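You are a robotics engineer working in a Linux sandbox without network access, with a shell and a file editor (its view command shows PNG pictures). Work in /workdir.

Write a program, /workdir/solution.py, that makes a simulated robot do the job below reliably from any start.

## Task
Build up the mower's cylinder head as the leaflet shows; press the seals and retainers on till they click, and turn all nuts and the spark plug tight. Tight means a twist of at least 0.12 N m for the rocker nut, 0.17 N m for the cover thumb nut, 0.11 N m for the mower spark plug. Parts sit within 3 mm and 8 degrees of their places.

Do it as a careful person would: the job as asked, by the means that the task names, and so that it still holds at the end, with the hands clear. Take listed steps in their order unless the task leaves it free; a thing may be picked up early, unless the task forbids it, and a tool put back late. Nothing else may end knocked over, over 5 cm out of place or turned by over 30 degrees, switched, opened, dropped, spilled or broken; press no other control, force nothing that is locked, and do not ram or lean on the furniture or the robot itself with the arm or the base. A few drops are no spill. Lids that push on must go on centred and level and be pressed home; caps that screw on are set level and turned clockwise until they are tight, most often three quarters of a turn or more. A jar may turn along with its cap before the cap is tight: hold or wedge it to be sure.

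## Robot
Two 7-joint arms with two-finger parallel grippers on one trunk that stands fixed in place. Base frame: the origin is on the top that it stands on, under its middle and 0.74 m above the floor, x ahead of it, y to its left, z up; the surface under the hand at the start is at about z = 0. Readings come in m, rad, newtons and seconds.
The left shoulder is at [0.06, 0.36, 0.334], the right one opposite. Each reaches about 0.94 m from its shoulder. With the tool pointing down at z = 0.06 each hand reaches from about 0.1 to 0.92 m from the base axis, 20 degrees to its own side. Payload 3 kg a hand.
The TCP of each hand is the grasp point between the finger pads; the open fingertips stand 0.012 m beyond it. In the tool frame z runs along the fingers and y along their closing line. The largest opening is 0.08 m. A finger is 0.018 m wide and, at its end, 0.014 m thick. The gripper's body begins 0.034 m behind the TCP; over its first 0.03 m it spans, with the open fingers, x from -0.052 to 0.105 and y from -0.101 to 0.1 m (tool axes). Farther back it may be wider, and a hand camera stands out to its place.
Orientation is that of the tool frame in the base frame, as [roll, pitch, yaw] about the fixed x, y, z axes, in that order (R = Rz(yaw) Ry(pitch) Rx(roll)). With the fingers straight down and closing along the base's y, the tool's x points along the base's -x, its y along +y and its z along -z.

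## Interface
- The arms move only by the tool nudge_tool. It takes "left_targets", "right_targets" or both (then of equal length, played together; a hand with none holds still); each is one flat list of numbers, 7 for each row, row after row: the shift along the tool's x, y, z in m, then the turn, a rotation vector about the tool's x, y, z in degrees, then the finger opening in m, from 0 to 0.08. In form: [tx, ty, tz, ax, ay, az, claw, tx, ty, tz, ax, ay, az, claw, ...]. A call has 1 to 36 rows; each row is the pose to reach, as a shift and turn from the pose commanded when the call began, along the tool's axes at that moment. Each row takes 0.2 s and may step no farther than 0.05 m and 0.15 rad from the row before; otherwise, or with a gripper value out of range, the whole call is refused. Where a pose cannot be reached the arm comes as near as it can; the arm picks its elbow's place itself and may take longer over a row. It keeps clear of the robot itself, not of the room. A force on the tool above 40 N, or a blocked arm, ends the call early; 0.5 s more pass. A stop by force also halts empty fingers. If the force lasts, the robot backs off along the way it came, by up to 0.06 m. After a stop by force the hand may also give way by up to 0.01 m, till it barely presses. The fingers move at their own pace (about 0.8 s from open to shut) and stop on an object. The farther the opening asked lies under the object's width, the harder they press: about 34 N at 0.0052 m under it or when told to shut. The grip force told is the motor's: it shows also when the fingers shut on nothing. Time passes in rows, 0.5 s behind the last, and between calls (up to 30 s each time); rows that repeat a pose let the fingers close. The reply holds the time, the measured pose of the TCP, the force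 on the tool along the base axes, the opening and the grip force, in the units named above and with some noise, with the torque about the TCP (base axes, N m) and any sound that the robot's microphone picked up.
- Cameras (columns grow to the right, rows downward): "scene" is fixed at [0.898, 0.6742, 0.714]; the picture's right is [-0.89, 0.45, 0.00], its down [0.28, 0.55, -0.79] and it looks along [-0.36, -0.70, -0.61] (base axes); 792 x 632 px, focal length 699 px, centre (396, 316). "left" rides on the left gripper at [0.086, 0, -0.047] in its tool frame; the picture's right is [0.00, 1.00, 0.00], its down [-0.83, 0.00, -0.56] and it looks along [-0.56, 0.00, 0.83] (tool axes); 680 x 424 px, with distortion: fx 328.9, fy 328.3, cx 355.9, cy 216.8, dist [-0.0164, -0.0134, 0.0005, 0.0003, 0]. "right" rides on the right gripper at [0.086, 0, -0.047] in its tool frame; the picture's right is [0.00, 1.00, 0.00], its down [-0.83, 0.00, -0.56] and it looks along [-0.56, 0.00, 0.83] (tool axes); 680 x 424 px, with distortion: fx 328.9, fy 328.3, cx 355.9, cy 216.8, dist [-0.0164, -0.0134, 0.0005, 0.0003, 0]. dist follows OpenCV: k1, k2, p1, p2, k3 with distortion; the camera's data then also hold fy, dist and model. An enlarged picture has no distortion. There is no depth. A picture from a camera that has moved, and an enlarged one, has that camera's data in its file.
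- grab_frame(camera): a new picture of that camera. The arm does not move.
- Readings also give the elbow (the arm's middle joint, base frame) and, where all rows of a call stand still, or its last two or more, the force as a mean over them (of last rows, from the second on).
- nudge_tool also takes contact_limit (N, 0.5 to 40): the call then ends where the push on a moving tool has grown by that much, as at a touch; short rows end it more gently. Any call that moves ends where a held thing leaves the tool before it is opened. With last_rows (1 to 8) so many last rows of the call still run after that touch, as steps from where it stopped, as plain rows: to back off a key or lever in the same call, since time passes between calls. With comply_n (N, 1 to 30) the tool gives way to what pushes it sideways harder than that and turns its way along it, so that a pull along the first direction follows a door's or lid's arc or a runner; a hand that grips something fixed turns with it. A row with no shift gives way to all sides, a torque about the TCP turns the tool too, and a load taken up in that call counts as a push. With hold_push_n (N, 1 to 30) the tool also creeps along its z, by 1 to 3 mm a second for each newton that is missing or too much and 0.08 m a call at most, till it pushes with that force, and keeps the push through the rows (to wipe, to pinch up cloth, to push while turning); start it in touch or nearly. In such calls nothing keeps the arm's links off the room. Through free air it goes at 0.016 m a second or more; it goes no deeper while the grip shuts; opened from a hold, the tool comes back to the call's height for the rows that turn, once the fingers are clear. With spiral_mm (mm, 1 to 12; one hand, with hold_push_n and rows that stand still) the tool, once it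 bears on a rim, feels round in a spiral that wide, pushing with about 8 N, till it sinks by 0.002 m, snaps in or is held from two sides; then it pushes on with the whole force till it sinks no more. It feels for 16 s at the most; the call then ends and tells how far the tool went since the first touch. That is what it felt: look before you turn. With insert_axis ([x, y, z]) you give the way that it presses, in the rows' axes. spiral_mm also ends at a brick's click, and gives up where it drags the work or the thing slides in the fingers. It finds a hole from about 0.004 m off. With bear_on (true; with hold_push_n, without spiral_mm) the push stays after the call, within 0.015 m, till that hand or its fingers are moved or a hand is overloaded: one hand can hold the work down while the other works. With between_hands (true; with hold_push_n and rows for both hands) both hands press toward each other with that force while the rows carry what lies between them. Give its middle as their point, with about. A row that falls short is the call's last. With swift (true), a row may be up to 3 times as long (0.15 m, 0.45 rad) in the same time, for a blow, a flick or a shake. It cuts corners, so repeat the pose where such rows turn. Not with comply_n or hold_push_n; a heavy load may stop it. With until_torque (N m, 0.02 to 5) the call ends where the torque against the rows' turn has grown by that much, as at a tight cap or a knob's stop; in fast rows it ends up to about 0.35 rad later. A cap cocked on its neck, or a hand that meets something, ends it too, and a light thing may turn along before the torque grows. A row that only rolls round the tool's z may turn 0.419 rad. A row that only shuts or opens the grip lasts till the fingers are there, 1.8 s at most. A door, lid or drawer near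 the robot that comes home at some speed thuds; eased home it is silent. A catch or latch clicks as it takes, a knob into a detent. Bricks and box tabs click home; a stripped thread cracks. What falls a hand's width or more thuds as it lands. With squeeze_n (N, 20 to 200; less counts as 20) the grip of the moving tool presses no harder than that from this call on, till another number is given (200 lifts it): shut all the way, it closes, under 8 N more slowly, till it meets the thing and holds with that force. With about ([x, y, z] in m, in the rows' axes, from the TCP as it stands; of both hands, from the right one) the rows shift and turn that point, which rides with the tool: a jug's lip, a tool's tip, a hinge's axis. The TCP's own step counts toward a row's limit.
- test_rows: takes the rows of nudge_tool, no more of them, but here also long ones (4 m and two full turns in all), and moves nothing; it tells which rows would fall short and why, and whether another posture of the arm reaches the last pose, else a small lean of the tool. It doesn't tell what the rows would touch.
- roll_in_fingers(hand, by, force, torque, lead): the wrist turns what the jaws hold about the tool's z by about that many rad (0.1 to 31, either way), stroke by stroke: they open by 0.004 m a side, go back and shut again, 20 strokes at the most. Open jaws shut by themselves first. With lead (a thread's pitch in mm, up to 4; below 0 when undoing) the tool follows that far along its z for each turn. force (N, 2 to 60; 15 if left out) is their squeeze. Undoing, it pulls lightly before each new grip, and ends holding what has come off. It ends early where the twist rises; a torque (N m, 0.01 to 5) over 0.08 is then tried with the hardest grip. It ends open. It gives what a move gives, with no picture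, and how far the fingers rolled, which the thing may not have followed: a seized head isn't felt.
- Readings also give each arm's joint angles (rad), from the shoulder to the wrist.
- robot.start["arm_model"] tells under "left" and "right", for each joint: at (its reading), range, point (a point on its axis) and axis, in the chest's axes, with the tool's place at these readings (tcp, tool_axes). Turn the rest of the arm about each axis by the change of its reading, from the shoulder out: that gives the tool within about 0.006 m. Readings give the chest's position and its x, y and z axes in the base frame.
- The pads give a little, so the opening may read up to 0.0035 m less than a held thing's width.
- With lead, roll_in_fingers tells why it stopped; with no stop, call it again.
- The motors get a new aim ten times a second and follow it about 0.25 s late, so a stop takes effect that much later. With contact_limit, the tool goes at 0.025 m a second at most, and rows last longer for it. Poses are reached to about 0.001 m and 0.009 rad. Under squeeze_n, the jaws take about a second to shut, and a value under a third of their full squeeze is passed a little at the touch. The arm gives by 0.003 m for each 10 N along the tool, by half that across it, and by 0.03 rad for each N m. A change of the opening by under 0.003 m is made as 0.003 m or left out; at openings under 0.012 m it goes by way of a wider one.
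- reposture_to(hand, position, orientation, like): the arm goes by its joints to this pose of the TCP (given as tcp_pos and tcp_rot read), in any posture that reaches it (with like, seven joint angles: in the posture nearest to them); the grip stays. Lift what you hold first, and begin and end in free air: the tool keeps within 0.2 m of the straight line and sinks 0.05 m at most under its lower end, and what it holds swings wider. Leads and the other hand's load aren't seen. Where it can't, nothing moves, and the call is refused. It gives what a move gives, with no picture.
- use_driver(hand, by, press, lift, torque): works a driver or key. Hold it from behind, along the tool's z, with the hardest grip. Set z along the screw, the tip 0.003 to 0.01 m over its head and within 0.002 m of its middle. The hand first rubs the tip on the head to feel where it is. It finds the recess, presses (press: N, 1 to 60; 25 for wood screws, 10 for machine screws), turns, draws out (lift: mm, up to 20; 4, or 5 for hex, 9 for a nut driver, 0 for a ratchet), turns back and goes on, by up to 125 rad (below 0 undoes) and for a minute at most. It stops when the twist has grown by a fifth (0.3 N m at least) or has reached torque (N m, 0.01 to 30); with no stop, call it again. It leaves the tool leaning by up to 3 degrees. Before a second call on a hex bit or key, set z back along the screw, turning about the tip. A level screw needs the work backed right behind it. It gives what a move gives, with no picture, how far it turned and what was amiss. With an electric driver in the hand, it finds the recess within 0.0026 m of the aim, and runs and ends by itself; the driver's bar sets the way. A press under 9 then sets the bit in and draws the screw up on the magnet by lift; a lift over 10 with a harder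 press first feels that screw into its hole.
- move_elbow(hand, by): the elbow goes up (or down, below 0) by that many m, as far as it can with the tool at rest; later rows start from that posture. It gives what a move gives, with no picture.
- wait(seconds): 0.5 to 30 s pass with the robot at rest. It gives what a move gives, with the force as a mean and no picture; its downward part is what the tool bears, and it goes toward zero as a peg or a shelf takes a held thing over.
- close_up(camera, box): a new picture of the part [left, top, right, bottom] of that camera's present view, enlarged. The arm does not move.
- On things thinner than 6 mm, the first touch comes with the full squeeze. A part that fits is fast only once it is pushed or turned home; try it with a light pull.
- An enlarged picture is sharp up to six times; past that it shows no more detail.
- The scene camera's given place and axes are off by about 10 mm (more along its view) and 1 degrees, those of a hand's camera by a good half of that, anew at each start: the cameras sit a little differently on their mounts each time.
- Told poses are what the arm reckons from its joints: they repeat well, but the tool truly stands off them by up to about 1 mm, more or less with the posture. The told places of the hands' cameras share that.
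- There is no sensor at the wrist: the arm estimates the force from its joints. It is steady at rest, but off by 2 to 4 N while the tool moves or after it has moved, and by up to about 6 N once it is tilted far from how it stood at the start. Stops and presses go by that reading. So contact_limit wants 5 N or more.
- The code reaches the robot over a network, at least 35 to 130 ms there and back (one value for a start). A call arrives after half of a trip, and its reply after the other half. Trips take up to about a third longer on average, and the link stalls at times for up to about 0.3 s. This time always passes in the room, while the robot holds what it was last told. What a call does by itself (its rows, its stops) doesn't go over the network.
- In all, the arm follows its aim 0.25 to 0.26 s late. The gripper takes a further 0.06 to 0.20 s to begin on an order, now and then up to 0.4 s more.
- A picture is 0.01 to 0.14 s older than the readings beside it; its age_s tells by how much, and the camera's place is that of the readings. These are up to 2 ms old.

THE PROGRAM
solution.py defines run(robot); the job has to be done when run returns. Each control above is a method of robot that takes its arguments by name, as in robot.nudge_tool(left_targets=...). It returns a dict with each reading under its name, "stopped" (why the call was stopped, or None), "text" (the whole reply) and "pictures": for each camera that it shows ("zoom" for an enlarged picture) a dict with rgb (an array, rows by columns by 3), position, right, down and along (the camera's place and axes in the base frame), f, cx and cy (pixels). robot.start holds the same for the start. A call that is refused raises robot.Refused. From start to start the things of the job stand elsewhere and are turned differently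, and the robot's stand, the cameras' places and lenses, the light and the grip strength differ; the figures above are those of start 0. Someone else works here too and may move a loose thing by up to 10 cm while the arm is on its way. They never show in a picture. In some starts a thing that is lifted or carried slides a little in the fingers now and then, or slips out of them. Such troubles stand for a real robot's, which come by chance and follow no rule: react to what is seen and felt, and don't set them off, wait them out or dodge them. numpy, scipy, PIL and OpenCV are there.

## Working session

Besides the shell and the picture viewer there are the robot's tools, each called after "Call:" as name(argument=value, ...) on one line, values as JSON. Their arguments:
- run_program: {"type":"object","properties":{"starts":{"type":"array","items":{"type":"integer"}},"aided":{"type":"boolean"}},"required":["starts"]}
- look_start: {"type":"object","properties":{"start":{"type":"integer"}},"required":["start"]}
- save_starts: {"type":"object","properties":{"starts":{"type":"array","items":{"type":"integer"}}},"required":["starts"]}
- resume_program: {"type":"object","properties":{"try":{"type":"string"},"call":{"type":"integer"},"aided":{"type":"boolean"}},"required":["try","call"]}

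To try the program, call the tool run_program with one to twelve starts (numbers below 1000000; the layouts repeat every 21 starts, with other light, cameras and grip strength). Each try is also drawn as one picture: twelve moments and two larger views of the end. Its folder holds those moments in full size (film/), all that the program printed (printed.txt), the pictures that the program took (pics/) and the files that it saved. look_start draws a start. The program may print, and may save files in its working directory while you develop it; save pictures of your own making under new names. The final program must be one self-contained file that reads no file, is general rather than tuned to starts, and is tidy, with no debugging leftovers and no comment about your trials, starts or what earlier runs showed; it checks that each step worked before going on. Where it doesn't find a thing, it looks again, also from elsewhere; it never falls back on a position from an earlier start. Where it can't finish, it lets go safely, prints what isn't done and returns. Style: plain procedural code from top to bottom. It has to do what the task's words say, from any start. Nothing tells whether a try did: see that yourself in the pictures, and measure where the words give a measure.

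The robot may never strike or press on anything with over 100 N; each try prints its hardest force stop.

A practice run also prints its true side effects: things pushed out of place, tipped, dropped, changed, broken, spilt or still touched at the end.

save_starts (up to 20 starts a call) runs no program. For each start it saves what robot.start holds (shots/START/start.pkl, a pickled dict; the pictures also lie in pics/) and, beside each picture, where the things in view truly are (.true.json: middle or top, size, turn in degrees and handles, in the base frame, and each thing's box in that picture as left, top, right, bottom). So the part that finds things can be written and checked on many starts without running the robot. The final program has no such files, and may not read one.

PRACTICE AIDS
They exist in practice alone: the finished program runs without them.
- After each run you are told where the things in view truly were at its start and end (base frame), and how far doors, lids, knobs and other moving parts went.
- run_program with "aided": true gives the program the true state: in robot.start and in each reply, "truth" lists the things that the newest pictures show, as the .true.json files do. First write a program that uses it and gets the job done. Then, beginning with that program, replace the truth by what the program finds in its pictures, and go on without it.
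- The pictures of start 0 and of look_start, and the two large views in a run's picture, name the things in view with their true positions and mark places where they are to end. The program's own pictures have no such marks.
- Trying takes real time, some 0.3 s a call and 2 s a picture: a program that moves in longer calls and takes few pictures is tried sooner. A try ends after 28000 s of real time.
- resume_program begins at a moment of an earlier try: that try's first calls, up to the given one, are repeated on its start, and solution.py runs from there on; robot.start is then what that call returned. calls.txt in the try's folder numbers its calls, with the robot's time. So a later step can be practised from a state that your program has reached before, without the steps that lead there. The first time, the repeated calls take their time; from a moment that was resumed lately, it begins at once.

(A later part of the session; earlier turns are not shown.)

View /workdir/pics/a.png

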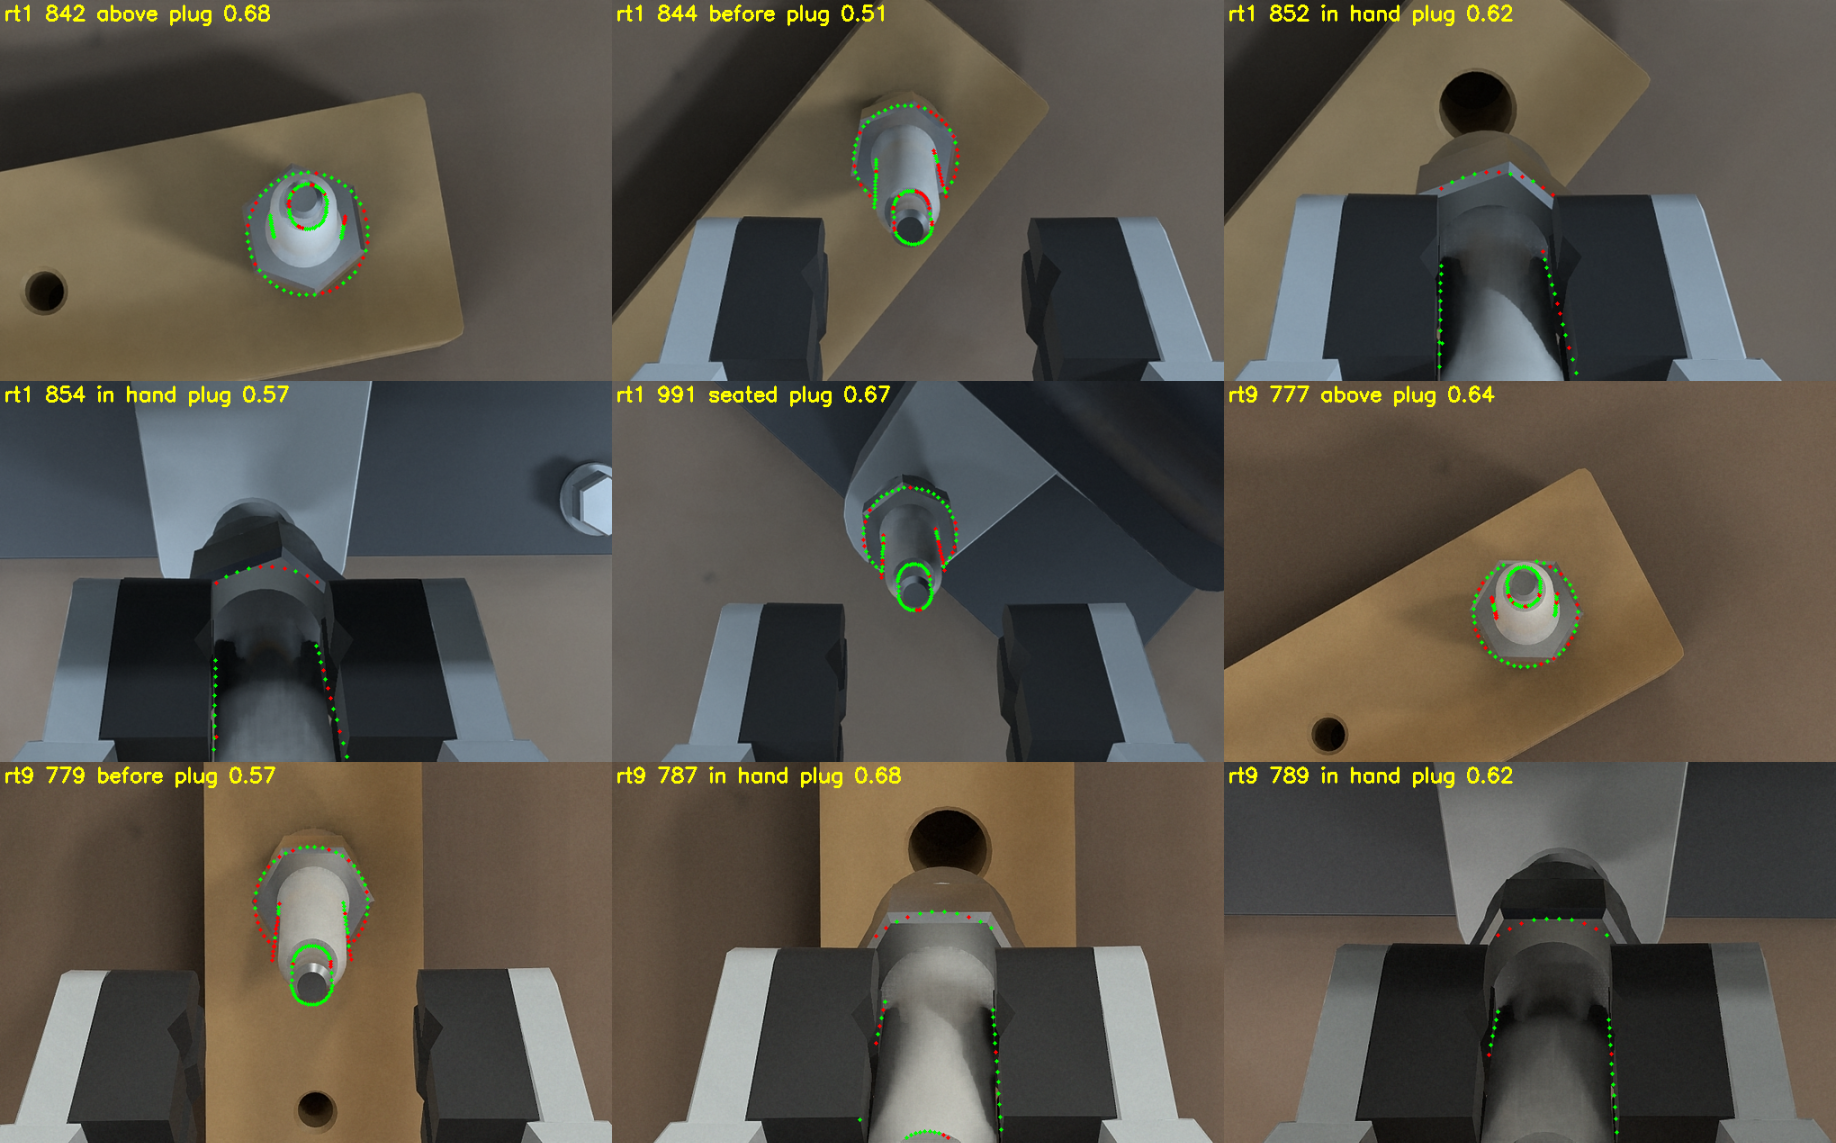

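```bash
cd /workdir; ls; wc -l src/*.py; cat build.sh devrun.py; cat src/a_geometry.py
```

```text
__pycache__
brief.py
build.sh
cal.pkl
cal0.py
cal1.py
cal2.py
calls.py
chat.py
cstat.py
dev.py
devrun.py
dims.py
exp1.py
exprun.py
geo.py
harness.py
mock.py
mont.py
pics
pr.sh
prog.py
runs
shots
showfit.py
showlog.py
solution.py
src
start0
t1.py
t2.py
t3.py
vis.py
yawtrack.py
  221 src/a_geometry.py
  129 src/b_motion.py
  207 src/c_vision.py
  274 src/d_survey.py
  223 src/e_fetch.py
  194 src/f_fit.py
 1248 total
#!/bin/sh
cd /workdir; cat src/[a-z]_*.py > prog.py; cp devrun.py solution.py; python3 -m pyflakes prog.py 2>/dev/null | grep -v "'note'\|'seen'"; python3 -c "import prog"
import sys; sys.path.insert(0,'/workdir')
import harness, shutil
def run(robot):
    shutil.copy('/workdir/prog.py','prog.py'); P=harness.load('prog.py'); robot=harness.Logged(robot); harness.attach(P,robot); P.run(robot)
"""Builds up the mower's cylinder head as the leaflet shows.

Lengths are in mm and angles in degrees. A pose is a 4 x 4 matrix, in the base frame unless
named otherwise. Each thing is described once, as a stack of convex slabs; that gives its
outline for the cameras as well as the room that the gripper has to leave it.
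"""
import cv2
import numpy as np
from numpy.linalg import inv, norm
from scipy.spatial.transform import Rotation

HANDS = ('left', 'right')
SIDE = {'left': 1, 'right': -1}
TIP = 12  # the fingertips stand this far beyond the TCP
DECK = 85  # height of the head's deck over the table

state = {}


class Trouble(Exception):
    """A step did not work."""


# ---------------------------------------------------------------- poses and shapes

def pose(x=0, y=0, z=0, yaw=0, pitch=0, roll=0):
    frame = np.eye(4)
    frame[:3, :3] = Rotation.from_euler('xyz', [roll, pitch, yaw], degrees=True).as_matrix()
    frame[:3, 3] = x, y, z
    return frame


def tool(x=0, y=0, z=0, yaw=0, tilt=0, lean=0):
    """The tool pointing down. A positive tilt raises its camera, lean tips it along the jaws."""
    return pose(x, y, z, yaw, 180 + tilt, lean)


def small(step):
    """The pose of a shift and a rotation vector."""
    frame = np.eye(4)
    frame[:3, :3] = cv2.Rodrigues(np.radians(step[3:6]))[0]
    frame[:3, 3] = step[:3]
    return frame


def raised(frame, height):
    return pose(z=height) @ frame


def apply(frame, points):
    return np.asarray(points) @ frame[:3, :3].T + frame[:3, 3]


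def place_of(frame):
    return frame[:3, 3]


def turn_of(frame):
    return Rotation.from_matrix(frame[:3, :3]).as_rotvec(degrees=True)


def yaw_of(frame):
    return np.degrees(np.arctan2(-frame[0, 1], frame[1, 1]))


def angle_between(one, other):
    """The angle between the z axes of two poses."""
    return np.degrees(np.arccos(np.clip(one[:3, 2] @ other[:3, 2], -1, 1)))


def wrap(angle):
    return (angle + 180) % 360 - 180


def box(x0, x1, y0, y1):
    return [(x1, y0), (x1, y1), (x0, y1), (x0, y0)]


def contour(corners, radius):
    """Points and normals round the hull of discs at the corners, which run counter-clockwise."""
    corners = np.array(corners, float)
    along = np.roll(corners, -1, 0) - corners
    facing = np.arctan2(-along[:, 0], along[:, 1])
    points, angles = [], []
    for i, corner in enumerate(corners):
        sweep = (facing[i] - facing[i - 1]) % (2 * np.pi) or 2 * np.pi
        count = int(np.ceil(sweep / (0.131 if radius > 2 else 0.8)))
        length = int(np.ceil(norm(along[i]) / 4))
        angles += list(facing[i - 1] + sweep * (np.arange(count) + 0.5) / count)
        angles += [facing[i]] * length
        points += [corner] * count + [corner + along[i] * (k + 0.5) / length for k in range(length)]
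    normals = np.stack([np.cos(angles), np.sin(angles)], 1)
    return np.array(points) + radius * normals, normals


def slab(corners, radius, bottom, top, edges='outline', bevel=0.0):
    """An upright convex prism. Of its edges the cameras use 'outline', 'top', 'sides' or 'none'."""
    points, normals = contour(corners, radius)
    straight = (norm(normals - np.roll(normals, 1, 0), axis=1) < 1e-9)
    walls = np.unique(np.vstack([normals[straight], normals[::2]]).round(6), axis=0)
    planes = [(*wall, 0, -(np.array(corners) @ wall).max() - radius) for wall in walls]
    return dict(points=points, normals=normals, bottom=bottom, top=top, edges=edges, bevel=bevel,
                planes=np.array(planes + [(0, 0, 1, -top), (0, 0, -1, bottom)]))


def hole(corners, radius, top, far_radius=None, far_top=None):
    """A hole, which shows its upper rim on the near side and maybe a lower one on the far side."""
    points, normals = contour(corners, radius)
    return dict(points=points, normals=normals, top=top, edges='hole',
                far_points=points + normals * ((far_radius or radius) - radius),
                far_top=top if far_top is None else far_top)


def solids(shape):
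    return [piece for piece in shape if piece['edges'] != 'hole']


AXIS = [(0, 0)]
HEXAGON = [(48, -46), (48, 46), (0, 80), (-48, 46), (-48, -46), (0, -80)]
ROCKER = [(-36, -3), (-30, -5.2), (0, -10), (25, -7.3), (29, -5.3), (31.3, -2), (31.3, 2), (29, 5.3),
          (25, 7.3), (0, 10), (-30, 5.2), (-36, 3)]
BOTH = (1, -1)

SHAPES = {
    'seal': [slab(AXIS, 7.2, 6.9, 12, bevel=0.3), slab(AXIS, 7.5, 0, 6.9, 'sides'), hole(AXIS, 3.2, 12)],
    'spring': [slab(AXIS, 12.2, 0, 30, bevel=2.5), hole(AXIS, 9, 28)],
    'retainer': [slab(AXIS, 12.46, 3.8, 10.5, bevel=1), slab(AXIS, 8.5, 0, 3.8, 'none'),
                 hole(AXIS, 4.74, 10.5, 3.22, 9)],
    'plate': [slab(box(-13.8, 13.8, -29.8, 29.8), 8.1, 0, 2.7),
              slab(box(-14.5, 14.5, -2, 2), 0.8, 2.7, 18.5, 'top')]
    + [hole([(-12, 26 * s)], 6.1, 2.7, far_top=0.5) for s in BOTH]
    + [hole([(12, 26 * s)], 4.55, 2.7, far_top=0.5) for s in BOTH],
    'pushrod': [slab(AXIS, 3, 0, 94, bevel=1)],
    'rocker': [slab(ROCKER, 1, 5.9, 15.5), slab([(24, 0)], 6, 0, 19, 'none'), hole(AXIS, 3.35, 15.5)],
    'rocker nut': [slab(AXIS, 8.6, 0, 15, 'top'), hole(AXIS, 3.2, 15)],
    'gasket': [slab(HEXAGON, 12, 0, 4), hole(box(-47.8, 47.8, -45.8, 45.8), 0.1, 4, far_top=0)]
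    + [hole([(0, 80 * s)], 3.65, 4) for s in BOTH],
    'cover': [slab(HEXAGON, 12, 0, 4), slab(box(-36.6, 36.6, -35.1, 35.1), 10.9, 4, 75, 'top', 3.5),
              slab(box(-42, 42, -40, 40), 11, 4, 30, 'none'), slab(AXIS, 11, 75, 91, 'none'),
              slab(AXIS, 12.6, 91, 97, 'top', 0.6)] + [hole([(0, 80 * s)], 3.7, 4) for s in BOTH],
    'thumb nut': [slab(AXIS, 11.3, 21, 32, bevel=1.5), slab(AXIS, 7.95, 0, 21)],
    'plug': [slab(AXIS, 6.2, 30, 60, 'sides'), slab(AXIS, 3, 60, 68, bevel=1),
             slab(AXIS, 11, 20, 30, 'top'), slab(AXIS, 7, 0, 20, 'sides')],
    'rack': [slab(box(-23, 23, -70, 70), 1, 0, 40, 'top')],
    'board': [slab(box(-66, 66, -62, 62), 0.1, 0, 5, 'none')]
    + [slab(box(-66, 66, 52.5 * s - 4, 52.5 * s + 4), 0.1, 5, 16, 'none') for s in BOTH],
    'leaflet': [slab(box(-297, 0, -209, 209), 0.1, -130, 0, 'top')],
    'head': [slab(HEXAGON, 12, -10, 0, 'top'), slab(box(-46, 46, -48, 48), 12, -DECK, -10, 'none'),
             slab([(94, 0), (55, 6), (55, -6)], 17, -DECK, -24.6, 'none'), hole([(94, 0)], 7.7, -24.6),
             slab(box(-57, 106, -92, 92), 8, -DECK, -76, 'none')]
    + [slab([(u, 86 * s)], 10, -76, -68, 'none') for u in (-51, 100) for s in BOTH]
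    + [piece for s in BOTH for piece in (
        slab([(-30, 26 * s)], 5.4, 3, 12, 'sides'), slab([(-30, 26 * s)], 3, 12, 44, 'sides'),
        slab([(0, 26 * s)], 5, 0, 44, 'sides'), slab([(0, 26 * s)], 3, 44, 61, 'none'),
        slab([(0, 80 * s)], 3, 0, 17, 'none'), hole([(24, 26 * s)], 3.7, 0))],
}


def fingers(opening):
    """Both fingers, in the tool frame."""
    steps = ((9, 15, -6, TIP), (10.5, 21, -20, -6), (10.5, 26, -34, -20))
    return [slab(box(-width, width, *sorted((s * opening / 2, s * (opening / 2 + thick)))), 0.1, z0, z1)
            for s in BOTH for width, thick, z0, z1 in steps]


def skin(shape, spacing=4):
    """Points all over the walls and the upper faces of a shape's slabs."""
    found = []
    for piece in solids(shape):
        low, high = piece['points'].min(0), piece['points'].max(0)
        grid = np.mgrid[low[0]:high[0]:spacing, low[1]:high[1]:spacing].reshape(2, -1).T
        walls = piece['planes'][:-2]
        found.append(at_height(grid[(grid @ walls[:, :2].T + walls[:, 3]).max(1) < 0], piece['top']))
        count = int(np.ceil((piece['top'] - piece['bottom']) / 8)) + 1
        found += [at_height(piece['points'], z) for z in np.linspace(piece['bottom'], piece['top'], count)]
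    return np.vstack(found)


def at_height(points, height):
    return np.column_stack([points, np.broadcast_to(height, len(points))])


PALM = skin([slab(box(-12, 12, -92, 92), 9, -110, -34), slab(box(-52, -20, -21, 21), 0.1, -80, -45),
             slab(box(68, 105, -22, 22), 0.1, -95, -44), slab(AXIS, 52, -210, -110)])


def hidden(points, eye, shape, frame):
    """Which of the points a shape hides from the eye."""
    back = inv(frame)
    points, eye = apply(back, points), apply(back, eye)
    covered = np.zeros(len(points), bool)
    for piece in solids(shape):
        planes = piece['planes']
        here = points @ planes[:, :3].T + planes[:, 3] + 0.4
        there = planes[:, :3] @ eye + planes[:, 3] + 0.4
        crossing = here / np.where(np.abs(here - there) < 1e-9, 1e-9, here - there)
        enter = np.where(here > 0, np.where(there < here, crossing, 2), 0).max(1)
        leave = np.where((there > 0) & (there > here), crossing, 1).min(1)
        covered |= (enter < leave) & (enter < 1)
    return covered


def clearance(points, things):
    """How far the points stay from the things, with all that lies under an upright one counted in."""
    least = 30.0
    low, high = points.min(0) - 30, points.max(0) + 30
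    for thing in things:
        frame = thing['pose']
        for piece in solids(SHAPES[thing['kind']]):
            rims = apply(frame, np.vstack([at_height(piece['points'], piece[z]) for z in ('top', 'bottom')]))
            near, far = rims.min(0), rims.max(0)
            if (far < low).any() or (near > high).any():
                continue
            close = points[(points < far + least).all(1) & (points[:, :2] > near[:2] - least).all(1)]
            if len(close):
                planes = piece['planes'][:-1] if frame[2, 2] > 0.9 else piece['planes']
                gaps = apply(inv(frame), close) @ planes[:, :3].T + planes[:, 3]
                least = max(0.0, min(least, gaps.max(1).min()))
    return least
```

```bash
cd /workdir; cat src/b_motion.py src/c_vision.py
```

```text
# ---------------------------------------------------------------- moving the arms

def act(name, **arguments):
    reply = getattr(state['robot'], name)(**arguments)
    state.update({key: value for key, value in reply.items() if key.startswith(HANDS)})
    if reply.get('heard') or reply.get('stopped') and 'contact_limit' not in arguments: note('  !', name, reply.get('heard'), reply.get('stopped'))  #dev
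    return reply


def tcp(hand):
    return pose(*np.multiply(state[hand + '_tcp_pos'], 1000), *np.degrees(state[hand + '_tcp_rot'])[::-1])


def width(hand):
    return state[hand + '_gripper_width'] * 1000


def play_rows(hand, rows, **options):
    """Runs rows of shift, turn and opening, as nudge_tool takes them but in mm."""
    state['opening'][hand] = rows[-1][6]
    scaled = np.array(rows, float) * [0.001, 0.001, 0.001, 1, 1, 1, 0.001]
    return act('nudge_tool', **{hand + '_targets': scaled.ravel().tolist()}, **options)


def play(hand, poses, openings=None, **options):
    back = inv(tcp(hand))
    openings = np.broadcast_to(state['opening'][hand] if openings is None else openings, len(poses))
    return play_rows(hand, [[*place_of(back @ goal), *turn_of(back @ goal), opening]
                            for goal, opening in zip(poses, openings)], **options)


def jaws(hand, opening):
    return play_rows(hand, [[0, 0, 0, 0, 0, 0, opening]])


def line(start, goal, step=45, spin=0):
    """Poses from start to goal, turning by spin about the vertical and for the rest the short way."""
    rest = turn_of(inv(pose(yaw=spin) @ start) @ goal)
    shift = place_of(goal) - place_of(start)
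    count = int(max(1, np.ceil(norm(shift) / step), np.ceil((abs(spin) + norm(rest)) / 8)))
    poses = []
    for share in np.arange(1, count + 1) / count:
        poses.append(pose(yaw=spin * share) @ start @ small([0, 0, 0, *(rest * share)]))
        poses[-1][:3, 3] = place_of(start) + shift * share
    return poses


def move(hand, goal, opening=None, step=45, **options):
    return play(hand, line(tcp(hand), goal, step), opening, **options)


def feel(hand, goal, limit=6):
    """Moves slowly to a pose; tells whether something was met on the way."""
    step = max(5, norm(place_of(goal) - place_of(tcp(hand))) / 34)
    return bool(move(hand, goal, step=step, contact_limit=limit)['stopped'])


def settle(hand, goal, tolerance=0.3):
    for _ in range(3):
        if norm(place_of(tcp(hand)) - place_of(goal)) < tolerance and angle_between(tcp(hand), goal) < 0.4:
            return
        play(hand, line(tcp(hand), goal) + [goal])


def shoulder(hand):
    return np.array([60, 360 * SIDE[hand], 334])


def bearing(hand, frame):
    x, y, _ = place_of(frame) - shoulder(hand)
    return np.degrees(np.arctan2(y, x))


def wrist_roll(hand, frame):
    """How far the last joint stands from the middle of its range."""
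    return wrap(yaw_of(frame) - bearing(hand, frame) + 45 * SIDE[hand])


def stretch(hand, frame):
    """How far the wrist is from the shoulder."""
    return norm(apply(frame, [0, 0, -207]) - shoulder(hand))


def reachable(hand, frame):
    return abs(wrist_roll(hand, frame)) < 145 and stretch(hand, frame) < 785


def travel(hand, goal, opening=None, height=230):
    """Goes up, across in front of the leaflet and down to a pose."""
    start = tcp(hand)
    way = [raised(start, max(0, height - start[2, 3])), raised(goal, max(0, height - goal[2, 3]))]
    if norm(place_of(goal)[:2] - place_of(start)[:2]) > 100 and min(way[0][2, 3], way[1][2, 3]) < 320:
        way[1:1] = [pose(x=410 - end[0, 3]) @ end for end in way if end[0, 3] < 400]
    poses = []
    for index, end in enumerate(way + [goal]):
        begin = poses[-1] if poses else start
        spin = wrist_roll(hand, end) - wrist_roll(hand, begin) + bearing(hand, end) - bearing(hand, begin)
        if index == 0 or not np.allclose(begin, end):
            poses += line(begin, end, spin=spin)
    poses.append(goal)
    while poses:
        back = inv(tcp(hand))
        count = next((i for i, p in enumerate(poses) if i == 36 or norm(turn_of(back @ p)) > 165), len(poses))
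        openings = [state['opening'][hand] if opening is None or p[2, 3] < height - 1 and norm(
            place_of(p)[:2] - place_of(start)[:2]) < 1 else opening for p in poses[:count]]
        if play(hand, poses[:count], openings)['stopped']:
            break
        poses = poses[count:]
    if norm(place_of(tcp(hand)) - place_of(goal)) > 5 or norm(turn_of(inv(tcp(hand)) @ goal)) > 3:
        raise Trouble('the %s arm did not get to its place' % hand)
    if opening is not None and opening != state['opening'][hand]:
        jaws(hand, opening)


def park(hand):
    rest = tool(450, 430 * SIDE[hand], 340)
    if norm(place_of(tcp(hand)) - place_of(rest)) > 20:
        travel(hand, rest, height=260)


def other_hand(hand):
    return 'right' if hand == 'left' else 'left'


def use(hand):
    """Gives one hand the room by parking the other."""
    park(other_hand(hand))


# ---------------------------------------------------------------- pictures and outlines

def camera_pose(shot):
    frame = np.eye(4)
    frame[:3, :3] = Rotation.from_matrix(np.array([shot['right'], shot['down'], shot['along']]).T).as_matrix()
    frame[:3, 3] = np.multiply(shot['position'], 1000)
    return frame


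def eye_of(shot):
    return shot['tool'] @ state['mount'][shot['hand']]


def project(shot, points, eye=None):
    seen = apply(inv(eye_of(shot) if eye is None else eye), points)
    x, y = seen[..., 0] / np.maximum(seen[..., 2], 1), seen[..., 1] / np.maximum(seen[..., 2], 1)
    k1, k2, p1, p2, k3 = shot.get('dist', np.zeros(5))
    r = np.minimum(x * x + y * y, 2)
    gain = 1 + r * (k1 + r * (k2 + r * k3))
    x, y = x * gain + 2 * p1 * x * y + p2 * (r + 2 * x * x), y * gain + p1 * (r + 2 * y * y) + 2 * p2 * x * y
    return np.stack([shot['f'] * x + shot['cx'], shot.get('fy', shot['f']) * y + shot['cy']], -1) - 0.5


def picture(hand, points=None):
    """A picture from a hand's camera, enlarged so that the points fill it if there are any."""
    if points is None:
        shot = act('grab_frame', camera=hand)['pictures'][hand]
    else:
        lens = dict(state['lens'][hand], hand=hand, tool=tcp(hand))
        size = np.array(lens['rgb'].shape[1::-1], float)
        seen = np.clip(project(lens, points), 0, size)
        half = size / 2 * np.clip(((seen.max(0) - seen.min(0)) / size).max(), 1 / 6, 1)
        middle = np.clip((seen.max(0) + seen.min(0)) / 2, half, size - half)
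        corners = np.clip([middle - half, middle + half], 0, size)
        shot = act('close_up', camera=hand, box=corners.ravel().tolist())['pictures']['zoom']
    shot = dict(shot, hand=hand, opening=width(hand), tool=camera_pose(shot) @ inv(state['told mount'][hand]))
    shot['call'] = state['robot'].n  #dev
    shot['smooth'] = cv2.GaussianBlur(shot['rgb'].astype(np.float32), (0, 0), 1.0)
    return shot


def around(kind, frame, margin):
    """The corners of a box round a thing."""
    pieces = solids(SHAPES[kind])
    points = np.vstack([piece['points'] for piece in pieces])
    low = [*points.min(0), min(piece['bottom'] for piece in pieces)]
    high = [*points.max(0), max(piece['top'] for piece in pieces)]
    ends = zip(np.subtract(low, margin), np.add(high, margin))
    return apply(frame, np.stack(np.meshgrid(*ends), -1).reshape(-1, 3))


def outline(shot, kind, frame, others=()):
    """The edges of a thing that a picture should show: points, directions and weights in its frame."""
    eye = place_of(eye_of(shot))
    local = apply(inv(frame), eye)
    found = []
    for piece in SHAPES[kind]:
        points, normals, edges = piece['points'], piece['normals'], piece['edges']
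        facing = ((local[:2] - points) * normals).sum(1)
        near = facing > 0
        along = at_height(normals[:, ::-1] * [-1, 1], 0)
        length = norm(np.roll(points, 1, 0) - np.roll(points, -1, 0), axis=1) / 2
        above = local[2] > piece['top']
        if edges == 'hole':
            rim = np.where(near[:, None], at_height(points, piece['top']),
                           at_height(piece['far_points'], piece['far_top']))
            found.append((rim, along, 2 * length * above, at_height(points, piece['top'])))
            continue
        top, bottom = piece['top'] - piece['bevel'], piece['bottom']
        if edges in ('outline', 'top'):
            shown = (near != above) | (above and edges == 'top' and not piece['bevel'])
            found.append((at_height(points, top), along, length * shown, at_height(points, piece['top'])))
        if edges == 'outline':
            rim = at_height(points, bottom)
            found.append((rim, along, length * (near != (local[2] < bottom)), rim))
        if edges in ('outline', 'sides') and top - bottom > 4:
            count = int((top - bottom) // 2)
            for i in np.flatnonzero(near != np.roll(near, 1)):
                graze = points[i if abs(facing[i]) < abs(facing[i - 1]) else i - 1]
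                wall = at_height(np.tile(graze, (count, 1)), np.linspace(bottom + 1, top - 1, count))
                slant = norm(local[:2] - graze) / norm(local - wall[0])
                found.append((wall, np.tile([0, 0, 1], (count, 1)), np.full(count, 2 * slant), wall))
    points, along, weights, tests = (np.concatenate(column) for column in zip(*found))
    keep = weights > 0
    points, along, weights, tests = points[keep], along[keep], weights[keep], apply(frame, tests[keep])
    pixels = project(shot, apply(frame, points))
    keep = (pixels > 4).all(1) & (pixels < np.array(shot['rgb'].shape[1::-1]) - 5).all(1)
    blockers = [(SHAPES[kind], frame), (fingers(shot['opening']), shot['tool'])]
    for shape, where in blockers + [(SHAPES[thing['kind']], thing['pose']) for thing in others]:
        keep[keep] = ~hidden(tests[keep], eye, shape, where)
    return points[keep], along[keep], weights[keep]


def drawn(shot, frame, points, along):
    """Where outline points lie in a picture, and the normals of the outline there."""
    pixels = project(shot, apply(frame, points))
    tangent = project(shot, apply(frame, points + 0.1 * along)) - pixels
    return pixels, tangent[:, ::-1] * [1, -1] / (norm(tangent, axis=1, keepdims=True) + 1e-9)


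def edge_field(shot):
    """For each pixel the doubled direction of its edge, as a complex number no longer than one."""
    if 'field' not in shot:
        slope = sum(cv2.Sobel(shot['smooth'], cv2.CV_32F, *axis) * unit for axis, unit in (((1, 0), 1), ((0, 1), 1j))) / 8
        power = (np.abs(slope) ** 2).sum(2)
        shot['grain'] = float(np.sqrt(np.median(power)))
        shot['field'] = ((slope ** 2).sum(2) / (power + np.sqrt(power) * 5 + (2 * shot['grain'] + 0.7) ** 2)).astype(np.complex64)
    return shot['field']


def slide(shot, pixels, normals, weights, span):
    """The shift in the picture at which an outline lies best on edges, and how well."""
    span = int(span)
    field = np.pad(edge_field(shot), span)
    score = np.zeros((2 * span + 1,) * 2, np.float32)
    wanted = (normals[:, 0] - 1j * normals[:, 1]) ** 2 * weights / (weights.sum() + 1e-9)
    for (u, v), direction in zip(pixels.round().astype(int), wanted.astype(np.complex64)):
        score += (field[v:v + 2 * span + 1, u:u + 2 * span + 1] * direction).real
    score = cv2.GaussianBlur(score, (0, 0), 0.8)
    v, u = np.unravel_index(score.argmax(), score.shape)
    return np.array([u - span, v - span]), score[v, u]


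def nearest_edges(shot, pixels, normals, reach):
    """The distance along each normal to the edge that suits best, and how far that can be trusted."""
    edge_field(shot)
    steps = np.arange(-reach - 2, reach + 2.01, 0.5)
    profile = 0
    for aside in (-1.5, 0, 1.5):
        spots = ((pixels + aside * normals[:, ::-1] * [-1, 1])[:, None] + steps[:, None] * normals[:, None])
        profile = profile + cv2.remap(shot['smooth'], spots.astype(np.float32), None, cv2.INTER_LINEAR,
                                      borderMode=cv2.BORDER_REPLICATE) / 3
    slope, steps = norm(profile[:, 4:] - profile[:, :-4], axis=2) / 2, steps[2:-2]
    peak = np.pad((slope[:, 1:-1] >= slope[:, :-2]) & (slope[:, 1:-1] > slope[:, 2:]), ((0, 0), (1, 1)))
    best = np.clip((slope * peak * np.exp(-0.5 * (steps / reach) ** 2)).argmax(1), 1, len(steps) - 2)
    rows = np.arange(len(best))
    before, top, after = (slope[rows, best + k] for k in (-1, 0, 1))
    offsets = steps[best] + 0.25 * np.clip((before - after) / np.minimum(before - 2 * top + after, -1e-6), -1, 1)
    return offsets, np.clip(top / (shot['grain'] + 0.5) - 1, 0, 1) * peak[rows, best]


def pixel_scale(shot, frame):
    """Pixels for each mm at a pose."""
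    return shot['f'] / max(apply(inv(eye_of(shot)), place_of(frame))[2], 30)


def fit(shots, kind, guess, spread, search=0, pivot=None, others=(), mount_spread=(0,) * 6):
    """Lays a thing's outline on the edges in the pictures. Gives its pose and the share that is matched.

    spread is the doubt about the guess along and about the axes of pivot, search the distance
    within which the outline is first looked for. With mount_spread the camera is fitted as well.
    """
    hand = shots[0]['hand']
    pivot = guess if pivot is None else pivot
    body, mount = inv(pivot) @ guess, state['mount'][hand]
    spread = np.array([*spread, *mount_spread], float)
    free = np.flatnonzero(spread)
    change = np.zeros(12)
    frame, match = guess, 0.0
    for round_number, reach in enumerate((8, 6, 4, 3, 2.5, 2.5)):
        slopes, misses, trusts, matched, total = [], [], [], 0, 0
        for shot in shots:
            points, along, weights = outline(shot, kind, frame, others)
            if len(points) < 6:
                continue
            pixels, normals = drawn(shot, frame, points, along)
            shift = np.zeros(2)
            if search and round_number == 0:
                shift = slide(shot, pixels, normals, weights, min(search * pixel_scale(shot, frame), 110) + 2)[0]
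            offsets, trust = nearest_edges(shot, pixels + shift, normals, reach)
            columns = []
            for index in free:
                probe = change + 0.01 * (np.arange(12) == index)
                moved = project(shot, apply(pivot @ small(probe) @ body, points), shot['tool'] @ mount @ small(probe[6:]))
                columns.append(((moved - pixels) * normals).sum(1) / 0.01 * spread[index])
            slopes.append(np.stack(columns, 1))
            misses.append(offsets + normals @ shift)
            trusts.append(trust * weights * 30 / weights.sum())
            aligned = (edge_field(shot)[tuple(pixels.round().astype(int)[:, ::-1].T)]
                       * (normals[:, 0] - 1j * normals[:, 1]) ** 2).real > 0.08
            matched += (weights * aligned * (trust > 0) * (np.abs(offsets) < 2)).sum()
            total += weights.sum()
        if not slopes:
            return guess, 0.0
        slopes, misses, trusts = np.vstack(slopes), np.concatenate(misses), np.concatenate(trusts)
        step = np.zeros(len(free))
        widest = max(reach / 2, np.abs(misses).mean())
        for softness in np.geomspace(widest, max(0.7, reach / 6), 8):
            weighted = slopes.T * trusts / (1 + ((misses - slopes @ step) / softness) ** 2)
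            step = np.linalg.solve(weighted @ slopes + np.eye(len(free)), weighted @ misses - change[free] / spread[free])
        change[free] += step * spread[free]
        frame, match = pivot @ small(change) @ body, matched / total
        state['mount'][hand] = mount @ small(change[6:])
    return frame, match


def best_yaw(shot, kind, frame, turns, search):
    """The pose among some turns about the vertical whose outline lies best on edges."""
    scores = []
    for turn in turns:
        turned = pose(*place_of(frame), turn) @ pose(*-place_of(frame)) @ frame
        points, along, weights = outline(shot, kind, turned)
        score = slide(shot, *drawn(shot, turned, points, along), weights, search * pixel_scale(shot, frame) + 2)[1]
        scores.append((score, turn, turned))
    return max(scores, key=lambda entry: entry[:2])[2]
```

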